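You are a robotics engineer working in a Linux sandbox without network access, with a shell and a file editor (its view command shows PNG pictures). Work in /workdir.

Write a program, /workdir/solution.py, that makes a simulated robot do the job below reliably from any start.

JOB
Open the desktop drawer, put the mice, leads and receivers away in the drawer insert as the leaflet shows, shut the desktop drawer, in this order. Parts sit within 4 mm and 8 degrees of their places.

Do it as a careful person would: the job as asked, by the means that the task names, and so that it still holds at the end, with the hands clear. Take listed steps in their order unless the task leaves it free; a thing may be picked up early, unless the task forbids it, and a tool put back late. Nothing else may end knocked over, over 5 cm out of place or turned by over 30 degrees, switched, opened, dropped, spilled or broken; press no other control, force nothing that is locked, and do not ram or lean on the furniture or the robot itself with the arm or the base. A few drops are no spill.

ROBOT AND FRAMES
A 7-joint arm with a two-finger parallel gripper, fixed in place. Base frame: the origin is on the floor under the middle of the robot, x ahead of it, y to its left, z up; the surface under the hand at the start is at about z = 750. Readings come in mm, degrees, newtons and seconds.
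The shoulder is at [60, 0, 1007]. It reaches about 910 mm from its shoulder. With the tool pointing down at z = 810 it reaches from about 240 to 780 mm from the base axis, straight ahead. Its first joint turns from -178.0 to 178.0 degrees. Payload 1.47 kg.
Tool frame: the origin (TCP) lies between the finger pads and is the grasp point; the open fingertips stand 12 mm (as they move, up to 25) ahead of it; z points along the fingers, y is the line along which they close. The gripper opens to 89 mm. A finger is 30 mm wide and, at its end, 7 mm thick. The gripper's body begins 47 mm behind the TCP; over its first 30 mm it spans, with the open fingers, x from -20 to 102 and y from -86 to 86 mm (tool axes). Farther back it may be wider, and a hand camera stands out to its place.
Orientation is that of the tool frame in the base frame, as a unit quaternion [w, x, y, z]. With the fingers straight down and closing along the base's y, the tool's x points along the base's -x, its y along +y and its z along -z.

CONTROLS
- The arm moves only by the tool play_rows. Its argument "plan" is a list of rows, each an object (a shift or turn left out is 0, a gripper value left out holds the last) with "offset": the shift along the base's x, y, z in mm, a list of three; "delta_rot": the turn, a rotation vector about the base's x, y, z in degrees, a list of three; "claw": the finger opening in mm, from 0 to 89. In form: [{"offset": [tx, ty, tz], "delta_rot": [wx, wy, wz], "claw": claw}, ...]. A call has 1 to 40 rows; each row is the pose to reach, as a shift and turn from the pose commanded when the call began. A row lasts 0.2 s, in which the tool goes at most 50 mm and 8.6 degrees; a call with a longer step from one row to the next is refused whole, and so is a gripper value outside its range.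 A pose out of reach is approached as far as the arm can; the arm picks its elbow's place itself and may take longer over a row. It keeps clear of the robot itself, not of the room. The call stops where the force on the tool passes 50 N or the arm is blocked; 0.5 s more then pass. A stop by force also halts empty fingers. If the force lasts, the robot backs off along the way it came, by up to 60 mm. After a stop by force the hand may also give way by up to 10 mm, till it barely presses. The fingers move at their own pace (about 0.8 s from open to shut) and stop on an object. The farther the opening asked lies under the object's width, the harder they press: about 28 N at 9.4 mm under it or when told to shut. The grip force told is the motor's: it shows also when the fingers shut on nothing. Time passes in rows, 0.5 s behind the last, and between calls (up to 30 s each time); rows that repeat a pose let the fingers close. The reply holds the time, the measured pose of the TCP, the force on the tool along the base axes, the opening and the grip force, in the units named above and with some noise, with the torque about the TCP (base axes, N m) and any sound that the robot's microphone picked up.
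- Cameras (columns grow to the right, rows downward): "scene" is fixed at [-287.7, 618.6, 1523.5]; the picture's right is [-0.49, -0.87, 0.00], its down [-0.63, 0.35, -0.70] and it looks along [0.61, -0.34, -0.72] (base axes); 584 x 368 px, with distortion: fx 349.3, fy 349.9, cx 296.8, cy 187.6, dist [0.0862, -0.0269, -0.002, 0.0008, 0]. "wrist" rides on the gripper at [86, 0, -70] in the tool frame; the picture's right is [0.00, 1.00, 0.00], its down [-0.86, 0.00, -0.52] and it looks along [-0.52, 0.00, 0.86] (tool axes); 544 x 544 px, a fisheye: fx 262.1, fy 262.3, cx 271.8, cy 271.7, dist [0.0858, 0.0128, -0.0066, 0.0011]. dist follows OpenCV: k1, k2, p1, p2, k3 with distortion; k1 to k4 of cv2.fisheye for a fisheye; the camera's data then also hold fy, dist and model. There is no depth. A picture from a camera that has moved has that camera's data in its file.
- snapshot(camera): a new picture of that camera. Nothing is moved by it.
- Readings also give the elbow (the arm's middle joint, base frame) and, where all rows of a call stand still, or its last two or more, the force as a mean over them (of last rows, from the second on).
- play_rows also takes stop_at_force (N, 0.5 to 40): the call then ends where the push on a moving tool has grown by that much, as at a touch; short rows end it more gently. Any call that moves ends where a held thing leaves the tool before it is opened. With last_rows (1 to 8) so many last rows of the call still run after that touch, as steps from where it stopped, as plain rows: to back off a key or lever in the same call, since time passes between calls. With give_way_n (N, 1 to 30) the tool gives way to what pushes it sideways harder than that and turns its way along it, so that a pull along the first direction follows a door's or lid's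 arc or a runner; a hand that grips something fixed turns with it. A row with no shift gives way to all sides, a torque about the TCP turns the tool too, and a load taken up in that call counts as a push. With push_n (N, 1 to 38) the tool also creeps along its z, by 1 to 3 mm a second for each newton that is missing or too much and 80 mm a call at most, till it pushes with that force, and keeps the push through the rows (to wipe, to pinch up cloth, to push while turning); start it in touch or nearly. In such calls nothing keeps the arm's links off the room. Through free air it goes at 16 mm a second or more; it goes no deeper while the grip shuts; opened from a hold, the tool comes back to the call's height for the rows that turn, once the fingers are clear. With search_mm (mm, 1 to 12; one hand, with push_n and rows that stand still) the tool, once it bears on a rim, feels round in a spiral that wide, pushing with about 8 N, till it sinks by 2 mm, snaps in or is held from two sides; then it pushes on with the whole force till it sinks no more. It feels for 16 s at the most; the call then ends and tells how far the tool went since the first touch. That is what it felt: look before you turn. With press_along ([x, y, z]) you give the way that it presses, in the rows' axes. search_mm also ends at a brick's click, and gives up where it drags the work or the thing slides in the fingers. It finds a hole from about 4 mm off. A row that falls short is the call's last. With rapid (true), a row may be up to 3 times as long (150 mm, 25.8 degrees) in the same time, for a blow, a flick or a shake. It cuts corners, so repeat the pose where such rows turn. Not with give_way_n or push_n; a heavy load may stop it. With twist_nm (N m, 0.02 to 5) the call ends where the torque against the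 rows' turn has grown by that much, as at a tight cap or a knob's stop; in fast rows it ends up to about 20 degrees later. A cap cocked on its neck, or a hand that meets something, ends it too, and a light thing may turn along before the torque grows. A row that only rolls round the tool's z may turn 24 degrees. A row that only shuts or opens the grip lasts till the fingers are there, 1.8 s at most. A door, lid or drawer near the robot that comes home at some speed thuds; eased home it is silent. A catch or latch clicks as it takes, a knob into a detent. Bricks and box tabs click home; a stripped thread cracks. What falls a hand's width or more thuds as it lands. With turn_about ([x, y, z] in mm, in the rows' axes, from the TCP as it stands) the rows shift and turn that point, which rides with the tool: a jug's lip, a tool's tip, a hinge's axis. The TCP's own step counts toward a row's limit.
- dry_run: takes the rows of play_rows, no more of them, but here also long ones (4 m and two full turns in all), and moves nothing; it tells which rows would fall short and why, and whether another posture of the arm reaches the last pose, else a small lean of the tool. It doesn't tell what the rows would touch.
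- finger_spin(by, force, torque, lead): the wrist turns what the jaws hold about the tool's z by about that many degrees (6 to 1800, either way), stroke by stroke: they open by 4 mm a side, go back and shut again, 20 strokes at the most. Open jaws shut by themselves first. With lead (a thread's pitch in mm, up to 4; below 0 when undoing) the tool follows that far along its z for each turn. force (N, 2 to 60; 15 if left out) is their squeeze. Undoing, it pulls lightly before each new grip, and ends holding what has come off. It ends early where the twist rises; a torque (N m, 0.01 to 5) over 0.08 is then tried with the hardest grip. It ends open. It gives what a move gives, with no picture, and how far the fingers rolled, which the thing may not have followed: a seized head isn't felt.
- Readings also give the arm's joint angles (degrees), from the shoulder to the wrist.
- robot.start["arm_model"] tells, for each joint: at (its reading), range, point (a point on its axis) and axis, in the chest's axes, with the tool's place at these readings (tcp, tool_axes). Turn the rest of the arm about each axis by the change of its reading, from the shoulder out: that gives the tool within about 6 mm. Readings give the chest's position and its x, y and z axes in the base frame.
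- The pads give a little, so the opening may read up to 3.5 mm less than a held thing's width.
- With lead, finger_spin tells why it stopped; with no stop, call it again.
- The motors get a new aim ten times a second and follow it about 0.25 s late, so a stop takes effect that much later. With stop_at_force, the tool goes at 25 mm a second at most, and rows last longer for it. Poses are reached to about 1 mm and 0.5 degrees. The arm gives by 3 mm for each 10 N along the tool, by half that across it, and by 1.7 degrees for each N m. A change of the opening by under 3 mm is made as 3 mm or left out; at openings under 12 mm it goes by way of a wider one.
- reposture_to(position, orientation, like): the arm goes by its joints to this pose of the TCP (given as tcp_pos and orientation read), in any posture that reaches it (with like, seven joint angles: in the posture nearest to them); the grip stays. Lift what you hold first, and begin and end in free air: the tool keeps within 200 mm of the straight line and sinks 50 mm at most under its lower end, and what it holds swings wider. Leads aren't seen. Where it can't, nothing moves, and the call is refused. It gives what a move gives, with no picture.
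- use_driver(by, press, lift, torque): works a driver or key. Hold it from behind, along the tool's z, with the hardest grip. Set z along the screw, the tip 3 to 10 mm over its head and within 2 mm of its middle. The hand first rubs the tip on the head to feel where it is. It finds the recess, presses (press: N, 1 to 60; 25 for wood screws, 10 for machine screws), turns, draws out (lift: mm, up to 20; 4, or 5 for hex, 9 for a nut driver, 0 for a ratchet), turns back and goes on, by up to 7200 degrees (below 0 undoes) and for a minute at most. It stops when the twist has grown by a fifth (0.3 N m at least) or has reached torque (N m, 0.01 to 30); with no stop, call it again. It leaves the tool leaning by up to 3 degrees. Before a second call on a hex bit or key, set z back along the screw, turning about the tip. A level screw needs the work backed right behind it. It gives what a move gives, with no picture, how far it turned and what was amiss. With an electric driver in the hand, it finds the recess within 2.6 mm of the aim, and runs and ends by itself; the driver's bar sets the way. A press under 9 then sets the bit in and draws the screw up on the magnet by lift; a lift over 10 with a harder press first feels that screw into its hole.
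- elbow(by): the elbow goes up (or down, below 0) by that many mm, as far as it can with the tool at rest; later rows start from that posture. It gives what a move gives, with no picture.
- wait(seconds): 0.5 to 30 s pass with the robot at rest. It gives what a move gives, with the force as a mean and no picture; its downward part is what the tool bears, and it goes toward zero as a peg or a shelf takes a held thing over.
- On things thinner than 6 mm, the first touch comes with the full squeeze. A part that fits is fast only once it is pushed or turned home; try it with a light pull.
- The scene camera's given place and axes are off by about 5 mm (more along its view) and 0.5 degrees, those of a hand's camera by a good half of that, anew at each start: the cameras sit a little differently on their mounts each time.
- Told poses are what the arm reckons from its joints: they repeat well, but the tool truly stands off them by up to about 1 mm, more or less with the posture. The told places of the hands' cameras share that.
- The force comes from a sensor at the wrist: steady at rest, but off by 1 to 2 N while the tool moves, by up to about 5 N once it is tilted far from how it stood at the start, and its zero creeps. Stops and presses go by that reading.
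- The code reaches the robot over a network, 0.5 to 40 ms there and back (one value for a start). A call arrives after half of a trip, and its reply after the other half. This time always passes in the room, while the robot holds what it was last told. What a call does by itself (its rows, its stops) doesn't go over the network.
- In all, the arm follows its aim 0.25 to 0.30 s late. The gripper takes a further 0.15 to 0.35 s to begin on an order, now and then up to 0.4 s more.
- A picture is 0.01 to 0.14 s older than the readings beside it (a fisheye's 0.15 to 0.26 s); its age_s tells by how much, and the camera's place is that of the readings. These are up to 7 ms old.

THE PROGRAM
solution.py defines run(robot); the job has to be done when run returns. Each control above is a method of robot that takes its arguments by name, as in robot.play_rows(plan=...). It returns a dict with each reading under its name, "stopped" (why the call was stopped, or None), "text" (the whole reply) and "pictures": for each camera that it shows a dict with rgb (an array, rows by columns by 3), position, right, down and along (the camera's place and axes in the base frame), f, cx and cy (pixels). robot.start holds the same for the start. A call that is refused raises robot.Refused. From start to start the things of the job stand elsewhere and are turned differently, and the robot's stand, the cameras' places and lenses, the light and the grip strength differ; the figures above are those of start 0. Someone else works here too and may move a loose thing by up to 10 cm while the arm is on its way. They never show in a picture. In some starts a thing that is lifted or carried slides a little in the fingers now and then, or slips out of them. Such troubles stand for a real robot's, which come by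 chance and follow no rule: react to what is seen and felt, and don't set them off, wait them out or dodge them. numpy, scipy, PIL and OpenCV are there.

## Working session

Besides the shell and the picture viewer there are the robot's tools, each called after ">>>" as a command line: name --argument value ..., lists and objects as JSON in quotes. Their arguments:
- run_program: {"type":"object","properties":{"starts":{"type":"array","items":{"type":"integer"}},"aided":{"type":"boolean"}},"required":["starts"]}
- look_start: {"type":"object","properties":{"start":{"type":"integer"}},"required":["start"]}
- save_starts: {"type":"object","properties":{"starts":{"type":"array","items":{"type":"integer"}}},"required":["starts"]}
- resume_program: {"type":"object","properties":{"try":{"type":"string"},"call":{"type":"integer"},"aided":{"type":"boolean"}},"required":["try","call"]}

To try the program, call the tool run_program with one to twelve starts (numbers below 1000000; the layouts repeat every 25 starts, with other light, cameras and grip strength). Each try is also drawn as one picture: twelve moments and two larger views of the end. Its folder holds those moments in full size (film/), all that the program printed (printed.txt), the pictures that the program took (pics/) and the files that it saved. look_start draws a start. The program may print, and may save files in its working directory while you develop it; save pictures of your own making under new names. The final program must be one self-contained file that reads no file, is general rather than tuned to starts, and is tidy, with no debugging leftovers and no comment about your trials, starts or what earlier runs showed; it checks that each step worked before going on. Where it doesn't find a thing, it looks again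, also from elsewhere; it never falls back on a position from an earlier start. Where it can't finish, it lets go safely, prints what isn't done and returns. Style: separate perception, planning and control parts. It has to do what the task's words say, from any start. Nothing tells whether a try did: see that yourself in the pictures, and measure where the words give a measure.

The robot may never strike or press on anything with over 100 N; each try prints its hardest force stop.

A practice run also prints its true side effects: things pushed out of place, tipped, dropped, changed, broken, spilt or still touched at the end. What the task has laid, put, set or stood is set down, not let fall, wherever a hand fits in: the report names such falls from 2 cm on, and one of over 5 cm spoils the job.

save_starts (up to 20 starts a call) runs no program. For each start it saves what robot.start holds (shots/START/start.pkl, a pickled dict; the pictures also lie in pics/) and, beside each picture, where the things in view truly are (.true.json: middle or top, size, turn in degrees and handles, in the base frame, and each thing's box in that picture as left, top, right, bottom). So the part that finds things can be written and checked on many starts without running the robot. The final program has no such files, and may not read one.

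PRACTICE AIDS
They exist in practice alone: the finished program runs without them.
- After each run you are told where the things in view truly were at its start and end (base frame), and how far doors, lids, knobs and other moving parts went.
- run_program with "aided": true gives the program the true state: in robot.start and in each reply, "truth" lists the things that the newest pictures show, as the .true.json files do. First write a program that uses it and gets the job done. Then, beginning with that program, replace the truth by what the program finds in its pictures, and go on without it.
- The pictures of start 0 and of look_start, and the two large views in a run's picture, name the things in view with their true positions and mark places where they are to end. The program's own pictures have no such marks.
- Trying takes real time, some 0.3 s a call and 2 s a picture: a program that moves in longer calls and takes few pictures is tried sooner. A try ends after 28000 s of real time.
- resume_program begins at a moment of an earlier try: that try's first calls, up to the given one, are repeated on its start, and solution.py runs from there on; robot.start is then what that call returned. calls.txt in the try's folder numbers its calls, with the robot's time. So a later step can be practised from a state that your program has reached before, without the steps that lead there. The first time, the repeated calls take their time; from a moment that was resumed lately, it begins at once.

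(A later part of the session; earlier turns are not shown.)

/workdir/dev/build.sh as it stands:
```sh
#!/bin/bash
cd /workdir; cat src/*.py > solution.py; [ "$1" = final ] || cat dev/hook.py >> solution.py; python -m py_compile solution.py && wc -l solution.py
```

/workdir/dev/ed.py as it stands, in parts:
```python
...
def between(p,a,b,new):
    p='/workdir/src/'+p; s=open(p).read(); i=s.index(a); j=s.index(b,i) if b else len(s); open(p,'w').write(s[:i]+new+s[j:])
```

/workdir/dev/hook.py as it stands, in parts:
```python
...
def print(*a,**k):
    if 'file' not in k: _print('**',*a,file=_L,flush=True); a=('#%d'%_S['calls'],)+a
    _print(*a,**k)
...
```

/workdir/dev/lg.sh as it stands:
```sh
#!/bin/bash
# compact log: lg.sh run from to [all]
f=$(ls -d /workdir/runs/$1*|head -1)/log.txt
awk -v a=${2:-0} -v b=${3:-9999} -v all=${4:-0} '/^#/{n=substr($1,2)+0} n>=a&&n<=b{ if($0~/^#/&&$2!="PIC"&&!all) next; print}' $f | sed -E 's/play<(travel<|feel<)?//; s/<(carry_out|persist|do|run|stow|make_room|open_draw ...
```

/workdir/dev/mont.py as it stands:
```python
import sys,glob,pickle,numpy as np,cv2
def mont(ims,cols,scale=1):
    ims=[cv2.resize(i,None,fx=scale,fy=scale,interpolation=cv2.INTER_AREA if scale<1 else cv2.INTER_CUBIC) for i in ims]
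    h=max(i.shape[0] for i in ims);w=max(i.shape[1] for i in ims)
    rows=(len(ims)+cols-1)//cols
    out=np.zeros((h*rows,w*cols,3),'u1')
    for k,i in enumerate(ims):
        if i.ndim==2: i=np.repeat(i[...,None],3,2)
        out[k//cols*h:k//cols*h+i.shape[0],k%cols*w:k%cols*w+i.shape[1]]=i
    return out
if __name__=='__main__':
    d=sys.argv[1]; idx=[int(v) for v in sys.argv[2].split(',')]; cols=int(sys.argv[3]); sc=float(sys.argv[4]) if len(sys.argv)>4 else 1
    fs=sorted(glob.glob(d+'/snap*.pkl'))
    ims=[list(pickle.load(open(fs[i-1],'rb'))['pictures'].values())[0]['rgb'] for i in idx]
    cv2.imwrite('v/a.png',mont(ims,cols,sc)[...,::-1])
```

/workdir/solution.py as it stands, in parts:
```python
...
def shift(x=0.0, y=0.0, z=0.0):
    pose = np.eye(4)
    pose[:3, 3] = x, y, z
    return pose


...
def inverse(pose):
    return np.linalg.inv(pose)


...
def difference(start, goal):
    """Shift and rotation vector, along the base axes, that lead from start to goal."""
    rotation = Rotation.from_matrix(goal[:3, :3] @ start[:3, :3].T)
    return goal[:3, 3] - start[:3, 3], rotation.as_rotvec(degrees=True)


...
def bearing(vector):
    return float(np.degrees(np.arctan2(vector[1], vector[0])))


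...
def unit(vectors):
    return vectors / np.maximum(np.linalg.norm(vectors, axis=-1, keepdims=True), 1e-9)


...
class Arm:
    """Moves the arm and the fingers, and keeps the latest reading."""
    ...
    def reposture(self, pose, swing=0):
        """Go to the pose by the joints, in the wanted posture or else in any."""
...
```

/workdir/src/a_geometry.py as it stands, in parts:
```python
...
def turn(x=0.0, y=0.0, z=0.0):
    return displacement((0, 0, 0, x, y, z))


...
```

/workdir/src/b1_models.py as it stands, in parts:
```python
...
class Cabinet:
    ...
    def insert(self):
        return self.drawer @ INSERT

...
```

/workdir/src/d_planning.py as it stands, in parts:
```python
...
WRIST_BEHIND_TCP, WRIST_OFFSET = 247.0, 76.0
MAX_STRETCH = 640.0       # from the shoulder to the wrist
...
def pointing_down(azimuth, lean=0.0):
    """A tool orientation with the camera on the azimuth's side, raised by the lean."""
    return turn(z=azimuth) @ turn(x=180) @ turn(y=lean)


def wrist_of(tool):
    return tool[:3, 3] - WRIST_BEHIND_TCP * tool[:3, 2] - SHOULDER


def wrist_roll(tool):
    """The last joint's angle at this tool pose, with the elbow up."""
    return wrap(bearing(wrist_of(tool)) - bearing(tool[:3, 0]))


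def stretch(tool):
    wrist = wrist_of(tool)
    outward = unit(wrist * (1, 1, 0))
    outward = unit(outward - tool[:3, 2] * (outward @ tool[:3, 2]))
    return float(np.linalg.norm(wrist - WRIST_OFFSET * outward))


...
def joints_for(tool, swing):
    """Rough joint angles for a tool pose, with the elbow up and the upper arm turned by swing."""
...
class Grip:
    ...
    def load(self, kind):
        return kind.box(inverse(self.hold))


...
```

View /tmp/o.png

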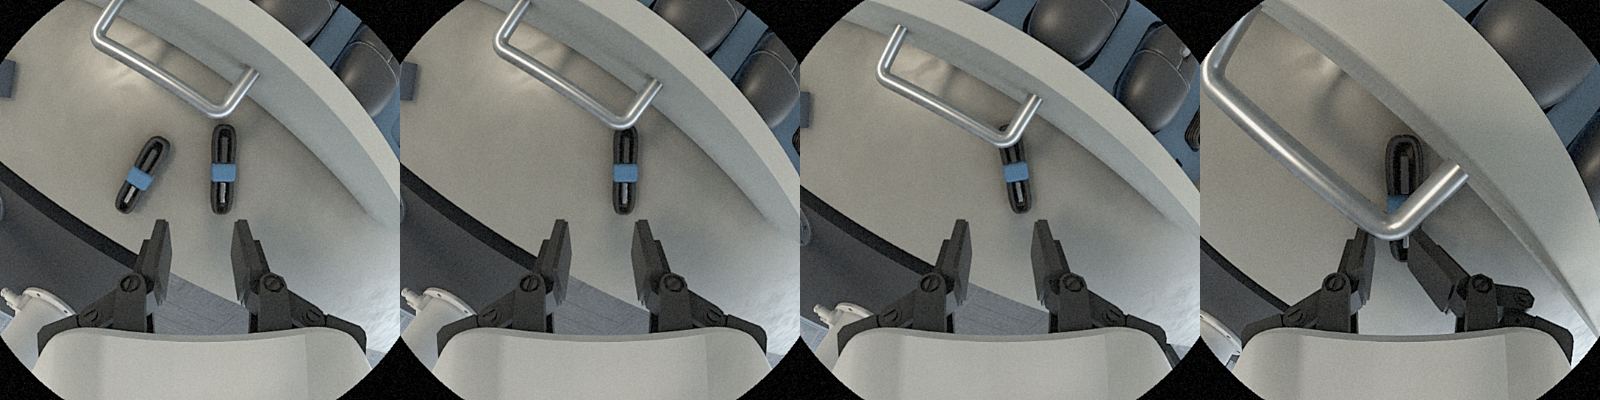

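```bash
cd /workdir; dev/lg.sh 019_start9 280 372 | grep -v PIC | cut -c1-150; echo ....; dev/lg.sh 019_start9 368 386 1; sed -n '376,384p' runs/019_start9/calls.txt | cut -c1-200
```

```text
 fit_insert 0.92 seen 0.26 change [-0.9 1.5 0. 0. 0. 0.1]
 fit white mouse 0.86 seen 1.00 change [0.6 0.2 -0.1] err [-0.6 0.8 0. 0. 0. 0. ]
 fit white mouse 0.90 seen 1.00 change [-0.4 -0. 0. ] err [-0.6 0.7 0. 0. 0. 0.1]
 fit black mouse 0.66 seen 1.00 change [-0.4 -0.9 0. ] err [0.4 0.9 0. 0. 0. 0.1]
 fit black mouse 0.69 seen 1.00 change [-0.2 -0.3 0. ] err [-0.4 0.6 0. 0. 0. 0.1]
 fit lead 0.25 seen 1.00 change [1.3 -1. 178.6] err [0. 294. 21. 0. 0. 115.6]
 fit lead 0.73 seen 1.00 change [0.6 -1.1 -0.7] err [0.3 -0.1 0. 0. 0. -0.6]
 fit receiver 0.22 seen 1.00 change [2.6 0.6 -8.3] err [36.7 153. 7.5 0. 0. -25.2]
 fit receiver 0.44 seen 1.00 change [0.8 -6.2 -2.9] err [411.9 31.6 7.5 0. 0. -19.8]
 find_things ['lead[275. 559.]', 'white mouse[36. 539.]', 'white mouse[-44. 539.]', 'black mouse[206. 539.]', 'black mouse[124. 538.]']
 find_things ['lead[146. 426.]', 'receiver stand[-127. 335.]']
 receivers_in 2
== TRANSFER lead [65.7 -186.6 63.5] -> [60. -230. -0.] desk az90 lean0 cost 0.0
 fit lead 0.80 seen 1.00 change [-0.7 0. -0.1] err [-0.2 -0.4 0.5 0. 0. 0.4]
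 fit lead 0.79 seen 1.00 change [1. 0.8 -0. ] err [0.9 0.5 0.5 0. 0. 0.4]
 find_things []
 find_things ['lead[140. 384.]', 'receiver stand[-127. 335.]']
 receivers_in 2
 fit_insert 0.91 seen 0.18 change [0.5 -0.1 0. 0. 0. -0. ]
 fit white mouse 0.87 seen 1.00 change [0.3 0.2 -0. ] err [-0.5 0.1 0. 0. 0. 0. ]
 fit white mouse 0.91 seen 1.00 change [-0.7 0. -0.1] err [-0.5 1. 0. 0. 0. -0. ]
 fit black mouse 0.67 seen 1.00 change [-0.8 -0.8 0. ] err [0.5 0.3 0. 0. 0. 0.1]
 fit black mouse 0.70 seen 1.00 change [-0.5 -0.2 0. ] err [-0.2 -0.1 0. 0. 0. 0.1]
 fit lead 0.25 seen 1.00 change [1.4 -0.5 -3.1] err [-256.4 175.4 21. 0. 0. -3.1]
 fit lead 0.70 seen 1.00 change [0.3 -0.9 -0.9] err [0.6 0.3 0. 0. 0. -0.8]
 fit receiver 0.28 seen 1.00 change [4.5 1.5 -0.4] err [38.8 151.5 7.5 0. 0. -17.3]
 fit receiver 0.36 seen 1.00 change [5.3 -5.8 0.4] err [416.2 28.8 7.5 0. 0. -16.5]
== TRANSFER lead [59.7 -228.9 -0.5] -> [-198. -53.9 -0. ] place az90 lean10 cost 4.9
 fit lead 0.72 seen 0.97 change [-0. -1.3 0.2] err [0.1 -0.3 0.5 0. 0. -0.2]
 fit lead 0.78 seen 0.93 change [-0.2 1.5 0.2] err [-0.1 1.2 0.5 0. 0. -0. ]
 fit_held lead change [0.2 -0.4 -2.2 1.2 -0. -0.4] prior err [-0.7 0.3 -0.2 -0.1 0.2 0.1] post err [-0.5 -0.3 -2.4 1.1 0.1 -0.4]
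 fit_insert 0.92 seen 0.02 change [-0.3 -0.4 0. 0. 0. 0. ]
....
#368 t711 reposture<change_posture<go<put_into 0 [20. 442.8 989.7] w 26.0 g 27.6 F [0.4, 0.4, 0.2] j [55 -7 38 120 5 66 1] 
#369 t714 follow_route<go<put_into 9 [-117.8 554.6 877.2] e[-0. -0.2 -0.6] w 26.0 g 27.6 F [0.1, 0.1, 0.2] j [74 26 39 107 -27 46 36] 
#370 t715 move<follow_route<go<put_into 5 [-117.6 554.3 833.1] e[0.2 -0.5 0.3] w 26.0 g 27.6 F [0.2, 0.6, 0.2] j [76 30 36 109 -31 40 39] 
#371 PIC 73 put_into_next
 fit_held lead change [0.2 -0.4 -2.2 1.2 -0. -0.4] prior err [-0.7 0.3 -0.2 -0.1 0.2 0.1] post err [-0.5 -0.3 -2.4 1.1 0.1 -0.4]
 fit_insert 0.92 seen 0.02 change [-0.3 -0.4 0. 0. 0. 0. ]
#372 t717 move<lower<feel_in<put_into 5 [-118.1 555.3 820.5] e[0. -0.2 0.5] w 26.0 g 28.3 F [-0.2, 0.1, 0.2] j [77 32 35 108 -32 41 39] 
#373 t720 lower<feel_in<put_into 12 [-118.4 555.6 805.7] e[-0.3 0.1 2.2] w 26.0 g 28.2 F [0.3, 0.3, 1.0] j [78 34 34 108 -33 39 40] TOUCH 12
 feel_in lead True probes 1 at [-0. -0.3 -0.8]
#374 t721 open_to<let_go<put_into_next 3 [-118.5 555.7 805.7] e[-0.1 0.1 0. ] w 35.9 g 0.1 F [-0.1, 0.2, 0.4] j [78 34 34 108 -33 39 40] 
#375 t723 move<let_go<put_into 6 [-117.6 555.9 860.7] e[0.8 0.3 0. ] w 35.9 g 0.1 F [-0.2, 0.2, -0.1] j [75 28 38 107 -28 45 36] 
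#376 PIC 74 wrist_next
 fit lead 0.70 seen 1.00 change [-0.8 1.3 0.1] err [-0.8 0.6 0. 0. 0. 0.2]
== TRANSFER receiver [-186.4 -271.3 -163. ] -> [198. -118.4 180. ] place az-90 lean0 cost 6.5
#377 t725 open_to<reach_for_next 3 [-117.5 555.9 860.5] e[0.8 0.2 -0.2] w 30.0 g 0.0 F [0.2, 0.1, 0.1] j [75 28 38 107 -28 45 36] 
#378 t729 follow_route<go<reach_for 14 [-106. 341. 875.2] e[0.2 -0.4 -0.5] w 30.0 g 0.1 F [0.2, 0.4, 0.3] j [108 -10 8 144 2 46 7] 
#379 t730 move<follow_route<go<reach_for 5 [-105.8 341.3 857.5] e[0.4 -0.1 -0.5] w 30.0 g 0.0 F [-0.2, 0.5, 0.3] j [108 -7 8 145 2 43 7] 
#380 PIC 75 look_at<reach_for_next
 fit receiver stand 0.85 seen 1.00 change [-0.9 0.4 0.3] err [0. -0.3 0. 0. 0. 0.4]
 fit receiver 0.94 seen 1.00 change [-0.1 -0. 0.1] err [-0.1 0.5 0.5 0. 0. 0.5]
#381 t732 move<reach_for 5 [-105.6 340.5 857.5] e[0.6 0. -0.5] w 30.0 g 0.0 F [0.0, 0.3, 0.3] j [108 -8 8 145 2 43 7] 
#382 t735 creep<take 11 [-106.2 340.6 813.2] e[0. 0.1 10.2] w 30.0 g 0.1 F [0.0, 0.4, 0.3] j [128 -1 -12 147 0 34 8] 
#383 t736 open_to<free_hand 3 [-106.2 340.6 813.2] e[0. 0. 0.] w 40.1 g 0.1 F [-0.1, 0.4, 0.2] j [128 -1 -12 147 0 34 8] 
#384 t739 creep<free_hand 11 [-106. 340.4 868.7] e[0.2 -0.2 0.5] w 40.1 g 0.0 F [-0.3, 0.3, 0.0] j [132 -9 -17 144 -3 45 11] 
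** Looking again, as the arm fell short of where it should go.
#385 t743 follow_route<go<views_from<check_drawer 14 [-6.2 488. 939.7] e[-0.2 -0.5 -0.3] w 40.1 g 0.1 F [-0.2, 0.2, 0.3] j [116 -7 -17 138 -17 26 26] 
#386 t744 move<follow_route<go<views_from 5 [-6.4 487.9 939.7] e[-0.4 -0.6 -0.3] w 40.1 g 0.1 F [-0.4, 0.1, 0.5] j [116 -7 -17 138 -17 26 26] 
376 723.0 s snapshot
377 724.8 s play_rows
378 728.8 s play_rows
379 730.3 s play_rows
380 730.3 s snapshot
381 731.9 s play_rows
382 735.0 s play_rows
383 736.5 s play_rows
384 739.2 s play_rows
```

```bash
cd /workdir; ls runs/019_start9/film runs/019_start9 | head -30; dev/lg.sh 019_start9 405 412 1 | grep '^#';  dev/lg.sh 019_start9 434 441 1 | grep '^#'; cat dev/mkresume.py; ls dev
```

```text
runs/019_start9:
calls.txt
film
film.png
log.txt
p001.pkl
p002.pkl
p003.pkl
p004.pkl
p005.pkl
p006.pkl
p007.pkl
p008.pkl
p009.pkl
p010.pkl
p011.pkl
p012.pkl
p013.pkl
p014.pkl
p015.pkl
p016.pkl
p017.pkl
p018.pkl
p019.pkl
p020.pkl
p021.pkl
p022.pkl
p023.pkl
p024.pkl
p025.pkl
#405 t782 move<follow_route<change_posture<go 5 [20.1 442.9 990.2] e[0.2 -0.1 0.2] w 29.6 g 0.1 F [-0.2, 0.4, 0.3] j [107 -6 -11 119 -1 66 6] 
#406 t784 reposture<change_posture<go<reach_for 0 [20.1 442.8 990. ] w 29.6 g 0.0 F [-0.1, 0.2, 0.2] j [56 -7 37 119 5 66 1] 
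#407 t786 follow_route<go<reach_for 8 [-106.6 341.2 902.9] e[-0.7 0. -0.1] w 29.6 g 0.1 F [0.0, 0.2, 0.5] j [99 -13 16 141 4 51 6] 
#408 t788 move<follow_route<go<reach_for 5 [-105.6 341.3 858.1] e[0.3 0.1 0.1] w 29.6 g 0.0 F [-0.1, 0.4, 0.0] j [110 -7 6 145 1 43 8] 
#409 PIC 81 look_at<reach_for_next
#410 t789 move<reach_for 5 [-106.8 341.1 858.2] e[-0.4 0.6 0.2] w 29.6 g 0.1 F [0.1, 0.1, 0.0] j [110 -7 7 145 1 43 8] 
#411 t793 creep<take 12 [-106.8 340.3 812.1] e[-0.4 -0.2 9.1] w 29.6 g 0.2 F [-0.2, 0.5, 0.0] j [136 -1 -20 147 -1 34 10] 
#412 t794 open_to<free_hand 3 [-106.8 340.3 812.1] e[0. 0. 0.] w 39.5 g 0.1 F [-0.1, 0.6, 0.3] j [136 -1 -20 147 -1 34 10] 
#434 t838 move<follow_route<change_posture<go 5 [20.1 443.3 990.2] e[0. 0.3 0.2] w 30.0 g 0.0 F [0.1, 0.4, 0.2] j [115 -6 -19 119 -2 66 7] 
#435 t840 reposture<change_posture<go<reach_for 0 [20.5 443.4 990.3] w 30.0 g 0.1 F [-0.5, 0.4, 0.4] j [55 -7 38 119 5 66 1] 
#436 t843 follow_route<go<reach_for 8 [-106.6 339.8 902.7] e[-0.8 -1.2 -0.3] w 30.0 g 0.1 F [0.2, 0.7, 0.1] j [100 -13 16 141 4 51 6] 
#437 t845 move<follow_route<go<reach_for 5 [-106.2 340.3 857.3] e[-0.4 -0.7 -0.7] w 30.0 g 0.1 F [-0.1, 0.5, 0.1] j [109 -7 7 145 1 43 9] 
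#438 PIC 87 look_at<reach_for_next
#439 t846 move<reach_for 5 [-106.2 340.3 857.5] e[0.1 -0.4 -0.5] w 30.0 g 0.0 F [-0.1, 0.2, 0.2] j [109 -7 7 145 1 43 8] 
#440 t850 creep<take 11 [-106.3 340.3 813.1] e[-0. -0.4 10.1] w 30.0 g 0.0 F [0.3, 0.3, 0.4] j [133 -1 -17 147 0 34 9] 
#441 t851 open_to<free_hand 3 [-106.3 340.3 813.2] e[0. 0. 0.1] w 40.1 g 0.0 F [0.1, 0.2, 0.3] j [133 -1 -17 147 0 34 9] 
# mkresume.py run pic [extra.py]: solution.py that goes on with the world as logged at that picture
import sys,pickle,subprocess
run,n=sys.argv[1],int(sys.argv[2])
subprocess.run('/workdir/dev/build.sh')
r=pickle.load(open('/workdir/runs/%s/p%03d.pkl'%(run,n),'rb'));s=r['state']
code='''
def _restore(job):
    K={k.name:k for k in (*STOWING_ORDER,STAND)};K.update(receiver0=FALLEN[0],receiver1=FALLEN[1])
    W=World(Cabinet(np.array(%r),np.array(%r),%r),places_for([WHITE_MOUSE]*2+[BLACK_MOUSE]*2),[Thing(K[k],np.array(p)) for k,p in %r])
    for p,f in zip(W.places,%r): p.filled=f
    job.world=W;job.lookout.cameras.mount=np.array(%r)
_ji2=Job.__init__
def _j2(self,robot):
    if 'wrist' not in robot.start.get('pictures',{}): robot.start['pictures']=robot.snapshot(camera='wrist')['pictures']
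    _ji2(self,robot);_restore(self)
Job.__init__=_j2
'''%(s['cab'][0].tolist(),s['cab'][1].tolist(),float(s['cab'][2]),[(k,p.tolist()) for k,p in s['loose']],[bool(f) for f in s['filled']],r['mount'].tolist())
open('/workdir/solution.py','a').write(code+(open(sys.argv[3]).read() if len(sys.argv)>3 else ''))
print('resume at call',r['call']-1,r['who'])
ba.py
base.py
build.sh
cam.py
close.py
collect_survey.py
ed.py
ex1.py
ex2.py
ex3.py
ex4.py
ex5.py
feat.py
grip1.py
grip2.py
grip3.py
hook.py
leaf1.py
lg.sh
lib.py
meas.py
meas2.py
mkresume.py
mont.py
old_explore.py
rec.py
shapefit.py
src_bak1
summ.py
t1.py
t10.py
t11.py
t12.py
t13.py
t14.py
t2.py
t3.py
t4.py
t5.py
t6.py
t7.py
t8.py
t9.py
```

```bash
cd /workdir; ls runs/019_start9/film; ls shots/9/pics 2>/dev/null; python -c "
import cv2,glob,numpy as np
f=sorted(glob.glob('runs/019_start9/film/*'))
print([cv2.imread(x).shape for x in f[:2]], cv2.imread('runs/019_start9/film.png').shape)
"
```

```text
00_0s.png
01_42s.png
02_95s.png
03_138s.png
04_231s.png
05_322s.png
06_495s.png
07_687s.png
08_846s.png
09_992s.png
10_1225s.png
11_1401s.png
000_scene.json
000_scene.png
000_scene.true.json
000_wrist.json
000_wrist.png
000_wrist.true.json
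[(400, 640, 3), (400, 640, 3)] (1000, 1280, 3)
```

```bash
cd /workdir; python -c "
import cv2,glob,numpy as np
f=sorted(glob.glob('runs/019_start9/film/*'))
cv2.imwrite('/tmp/o.png',np.hstack([cv2.imread(f[i]) for i in (8,9)]))
"
```

```text
(no output)
```

View /tmp/o.png

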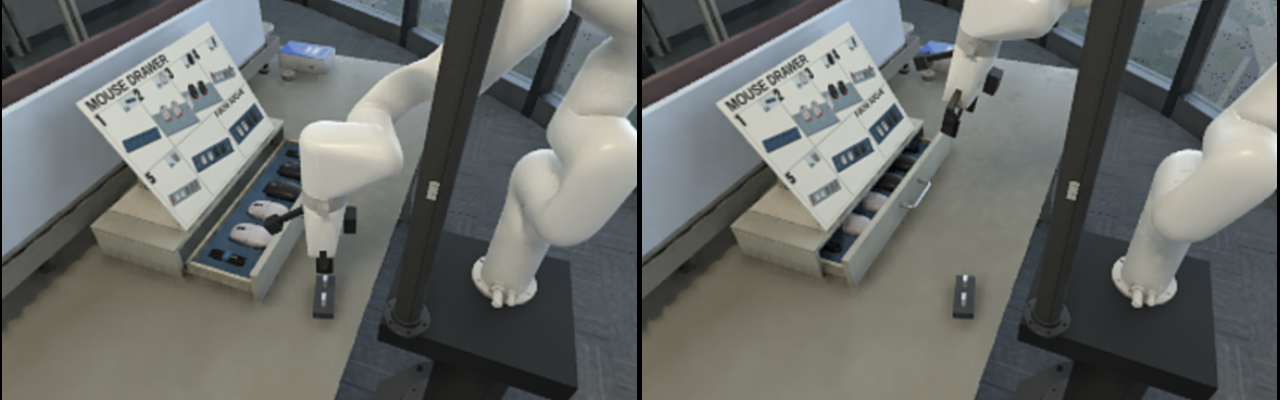

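```bash
cd /workdir; cp -r src dev/src_bak2; cat dev/ed.py; cat dev/build.sh; cat > /tmp/k.py <<'E'
import sys; sys.path.insert(0,'/workdir/dev')
from lib import *
j=[82.6, -37.6, -53.5, 108.2, -29.5, 95.5, -147.5]
R=turn(z=j[0])@turn(y=j[1])@turn(z=j[2])@turn(y=j[3])@turn(z=j[4])@turn(y=j[5])@turn(z=j[6])
print(R)
s=pickle.load(open('/workdir/shots/9/start.pkl','rb'))
print(s['arm_model'])
E
python /tmp/k.py; grep -n "dry_run" -r dev/*.py | head
```

```text
def sub(p,a,b):
    p='/workdir/src/'+p; s=open(p).read(); assert s.count(a)>=1,(p,a); open(p,'w').write(s.replace(a,b,1))
def between(p,a,b,new):
    p='/workdir/src/'+p; s=open(p).read(); i=s.index(a); j=s.index(b,i) if b else len(s); open(p,'w').write(s[:i]+new+s[j:])
#!/bin/bash
cd /workdir; cat src/*.py > solution.py; [ "$1" = final ] || cat dev/hook.py >> solution.py; python -m py_compile solution.py && wc -l solution.py
[[ 1. -0.  0.  0.]
 [-0. -1.  0.  0.]
 [ 0. -0. -1.  0.]
 [ 0.  0.  0.  1.]]
{'at': [55.26, -23.97, 1.56, 130.02, 0.66, 73.89, -123.49], 'range': [[-175.0, 175.0], [-116.0, 118.0], [-175.0, 175.0], [-3.0, 181.0], [-175.0, 175.0], [-95.0, 178.0], [-175.0, 175.0]], 'point': [[60.0, 0.0, 0.0], [60.0, 0.0, 0.0], [-7.8, -97.8, 267.7], [18.3, -57.6, 289.1], [211.1, 235.2, 268.8], [211.1, 235.2, 268.8], [253.0, 298.7, 171.9]], 'axis': [[0.0, 0.0, 1.0], [-0.8218, 0.5698, 0.0], [-0.2315, -0.3339, 0.9138], [-0.8356, 0.5492, -0.011], [0.5304, 0.8014, -0.2765], [-0.8339, 0.5519, 0.0001], [0.0004, 0.0008, -1.0]], 'slides': [False, False, False, False, False, False, False], 'tcp': [253.1, 298.8, 22.1], 'tool_axes': [[-1.0, 0.0002, -0.0004], [0.0002, 1.0, 0.0008], [0.0004, 0.0008, -1.0]]}
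dev/ex2.py:20:    print(robot.dry_run(plan=[{'offset':[500,0,0]}]))
```

```bash
cd /workdir/dev; cat > /tmp/e.py <<'E'
import sys; sys.path.insert(0,'/workdir/dev')
from ed import *
between('d_planning.py','def joints_for(tool, swing):','@functools.lru_cache','''def joints_for(tool, swivel):
    """Rough joint angles for a tool pose, with the elbow up or swivelled so far to the right."""
    upper_arm, forearm = 297.7, 351.2
    wrist, length = wrist_of(tool), min(stretch(tool), MAX_STRETCH)
    lean = np.degrees(np.arctan2(tool[:3, 2] @ unit(wrist * (1, 1, 0)), -tool[2, 2]))
    rise = np.arcsin(np.clip((wrist[2] - WRIST_OFFSET * np.sin(np.radians(lean))) / length, -1, 1))
    spread = np.arccos((upper_arm ** 2 + length ** 2 - forearm ** 2) / (2 * upper_arm * length))
    bend = np.arccos((upper_arm ** 2 + forearm ** 2 - length ** 2) / (2 * upper_arm * forearm))
    shoulder, elbow = 79.8 - np.degrees(rise + spread), 202.9 - np.degrees(bend)
    if not swivel:
        return [bearing(wrist), shoulder, 0, elbow, 0, 180 - shoulder - elbow - lean, wrist_roll(tool)]
    upper = turn(*unit(wrist) * swivel) @ turn(z=bearing(wrist)) @ turn(y=shoulder)
    hand = inverse(upper @ turn(y=elbow)) @ tool @ turn(z=180)
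    first, last = (Rotation.from_matrix(part[:3, :3]).as_euler("ZYZ", degrees=True) for part in (upper, hand))
    return [*first, elbow, *last]


''')
E
python /tmp/e.py; ./build.sh final; cat >> ../solution.py <<'E'

def run(robot):
    import re
    arm=Arm(robot)
    P=shift(20,443,990)@pointing_down(90)
    for sw in (0,20,35,50):
        arm.reposture(P,sw)
        r=robot.wait(seconds=0.5); print(sw,np.round(joints_for(P,sw)),np.round(r['joint angles']),r['elbow'])
        out=[]
        for R in (330,400,500,600):
            hs=list(range(92,162,2))
            poses=[shift(60,0,0)@turn(z=h)@shift(R,0,785)@pointing_down(-20) for h in hs]
            mv=[difference(arm.aim,p) for p in poses]
            t=robot.dry_run(plan=[{"offset": w.tolist(), "delta_rot": s.tolist()} for w,s in mv])
            if R==400 and sw==0: print({k:v for k,v in t.items() if k!='text'}.keys(), t['text'][:500])
            m=re.findall(r'[Rr]ows? (\d+)',t['text'])
            out.append((R,hs[int(m[0])-1] if m else None))
        print('  ',out)
E
```

```text
1968 solution.py
```

>>> run_program --starts '[9]' --aided true

```text
start 9: the program ran to its end; ended at 12 s after 24 calls; force stops 0; side effects: none; picture: runs/020_start9/film.png
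truly, at the start (base frame, mm): desktop drawer middle [80.0, 672.0, 780.0], slid to 0.0 (shut 0.0, open 165.0); white travel mouse middle [5.0, 453.0, 766.0], turned -175.0 degrees; white travel mouse middle [-267.0, 490.0, 766.0], turned 117.0 degrees; black travel mouse middle [268.0, 379.0, 766.0], turned -135.0 degrees; black travel mouse middle [462.0, 535.0, 766.0], turned 157.0 degrees; tied lead middle [170.0, 536.0, 758.0], turned -25.0 degrees; white receiver middle [-148.0, 327.0, 775.0], turned 17.0 degrees; tied lead middle [160.0, 384.0, 758.0], turned 34.0 degrees; white receiver middle [-106.0, 340.0, 775.0], turned 17.0 degrees
truly, at the end (base frame, mm): desktop drawer middle [80.0, 672.0, 780.0], slid to 0.0 (shut 0.0, open 165.0); white travel mouse middle [5.0, 453.0, 766.0], turned -175.0 degrees; white travel mouse middle [-267.0, 490.0, 766.0], turned 117.0 degrees; black travel mouse middle [268.0, 379.0, 766.0], turned -135.0 degrees; black travel mouse middle [462.0, 535.0, 766.0], turned 157.0 degrees; tied lead middle [170.0, 536.0, 758.0], turned -25.0 degrees; white receiver middle [-148.0, 327.0, 775.0], turned 17.0 degrees; tied lead middle [160.0, 384.0, 758.0], turned 34.0 degrees; white receiver middle [-106.0, 340.0, 775.0], turned 17.0 degrees; receiver stand middle [-127.0, 334.0, 760.0], turned 17.0 degrees; leaflet middle [80.0, 734.0, 971.0], turned 0.0 degrees
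truly, parts that move: desktop drawer slides from 0 (shut) to 165 (open) mm: 0 at the start, 0 to 0 on the way, 0 at the end
0 [ 95.  -6.   0. 119.   0.  66.   5.] [ 89.  -6.   6. 119.   0.  66.   5.] [54.8, 23.0, 1303.9]
dict_keys(['stopped', 'every row is in reach', 'truth', 'pictures']) every row is in reach
   [(330, 118), (400, None), (500, None), (600, None)]
20 [ -8.  19. 111. 119. -19.  69.  22.] [ -6.  20. 109. 118. -20.  70.  21.] [147.0, 40.0, 1289.0]
   [(330, 134), (400, None), (500, None), (600, None)]
35 [  3.  32. 107. 119. -32.  74.  33.] [  2.  31. 106. 117. -31.  74.  30.] [197.0, 56.1, 1265.1]
   [(330, 134), (400, None), (500, None), (600, None)]
50 [ 10.  46. 108. 119. -44.  81.  42.] [  8.  43. 106. 116. -41.  81.  38.] [239.0, 78.1, 1232.0]
   [(330, 134), (400, None), (500, None), (600, None)]
```

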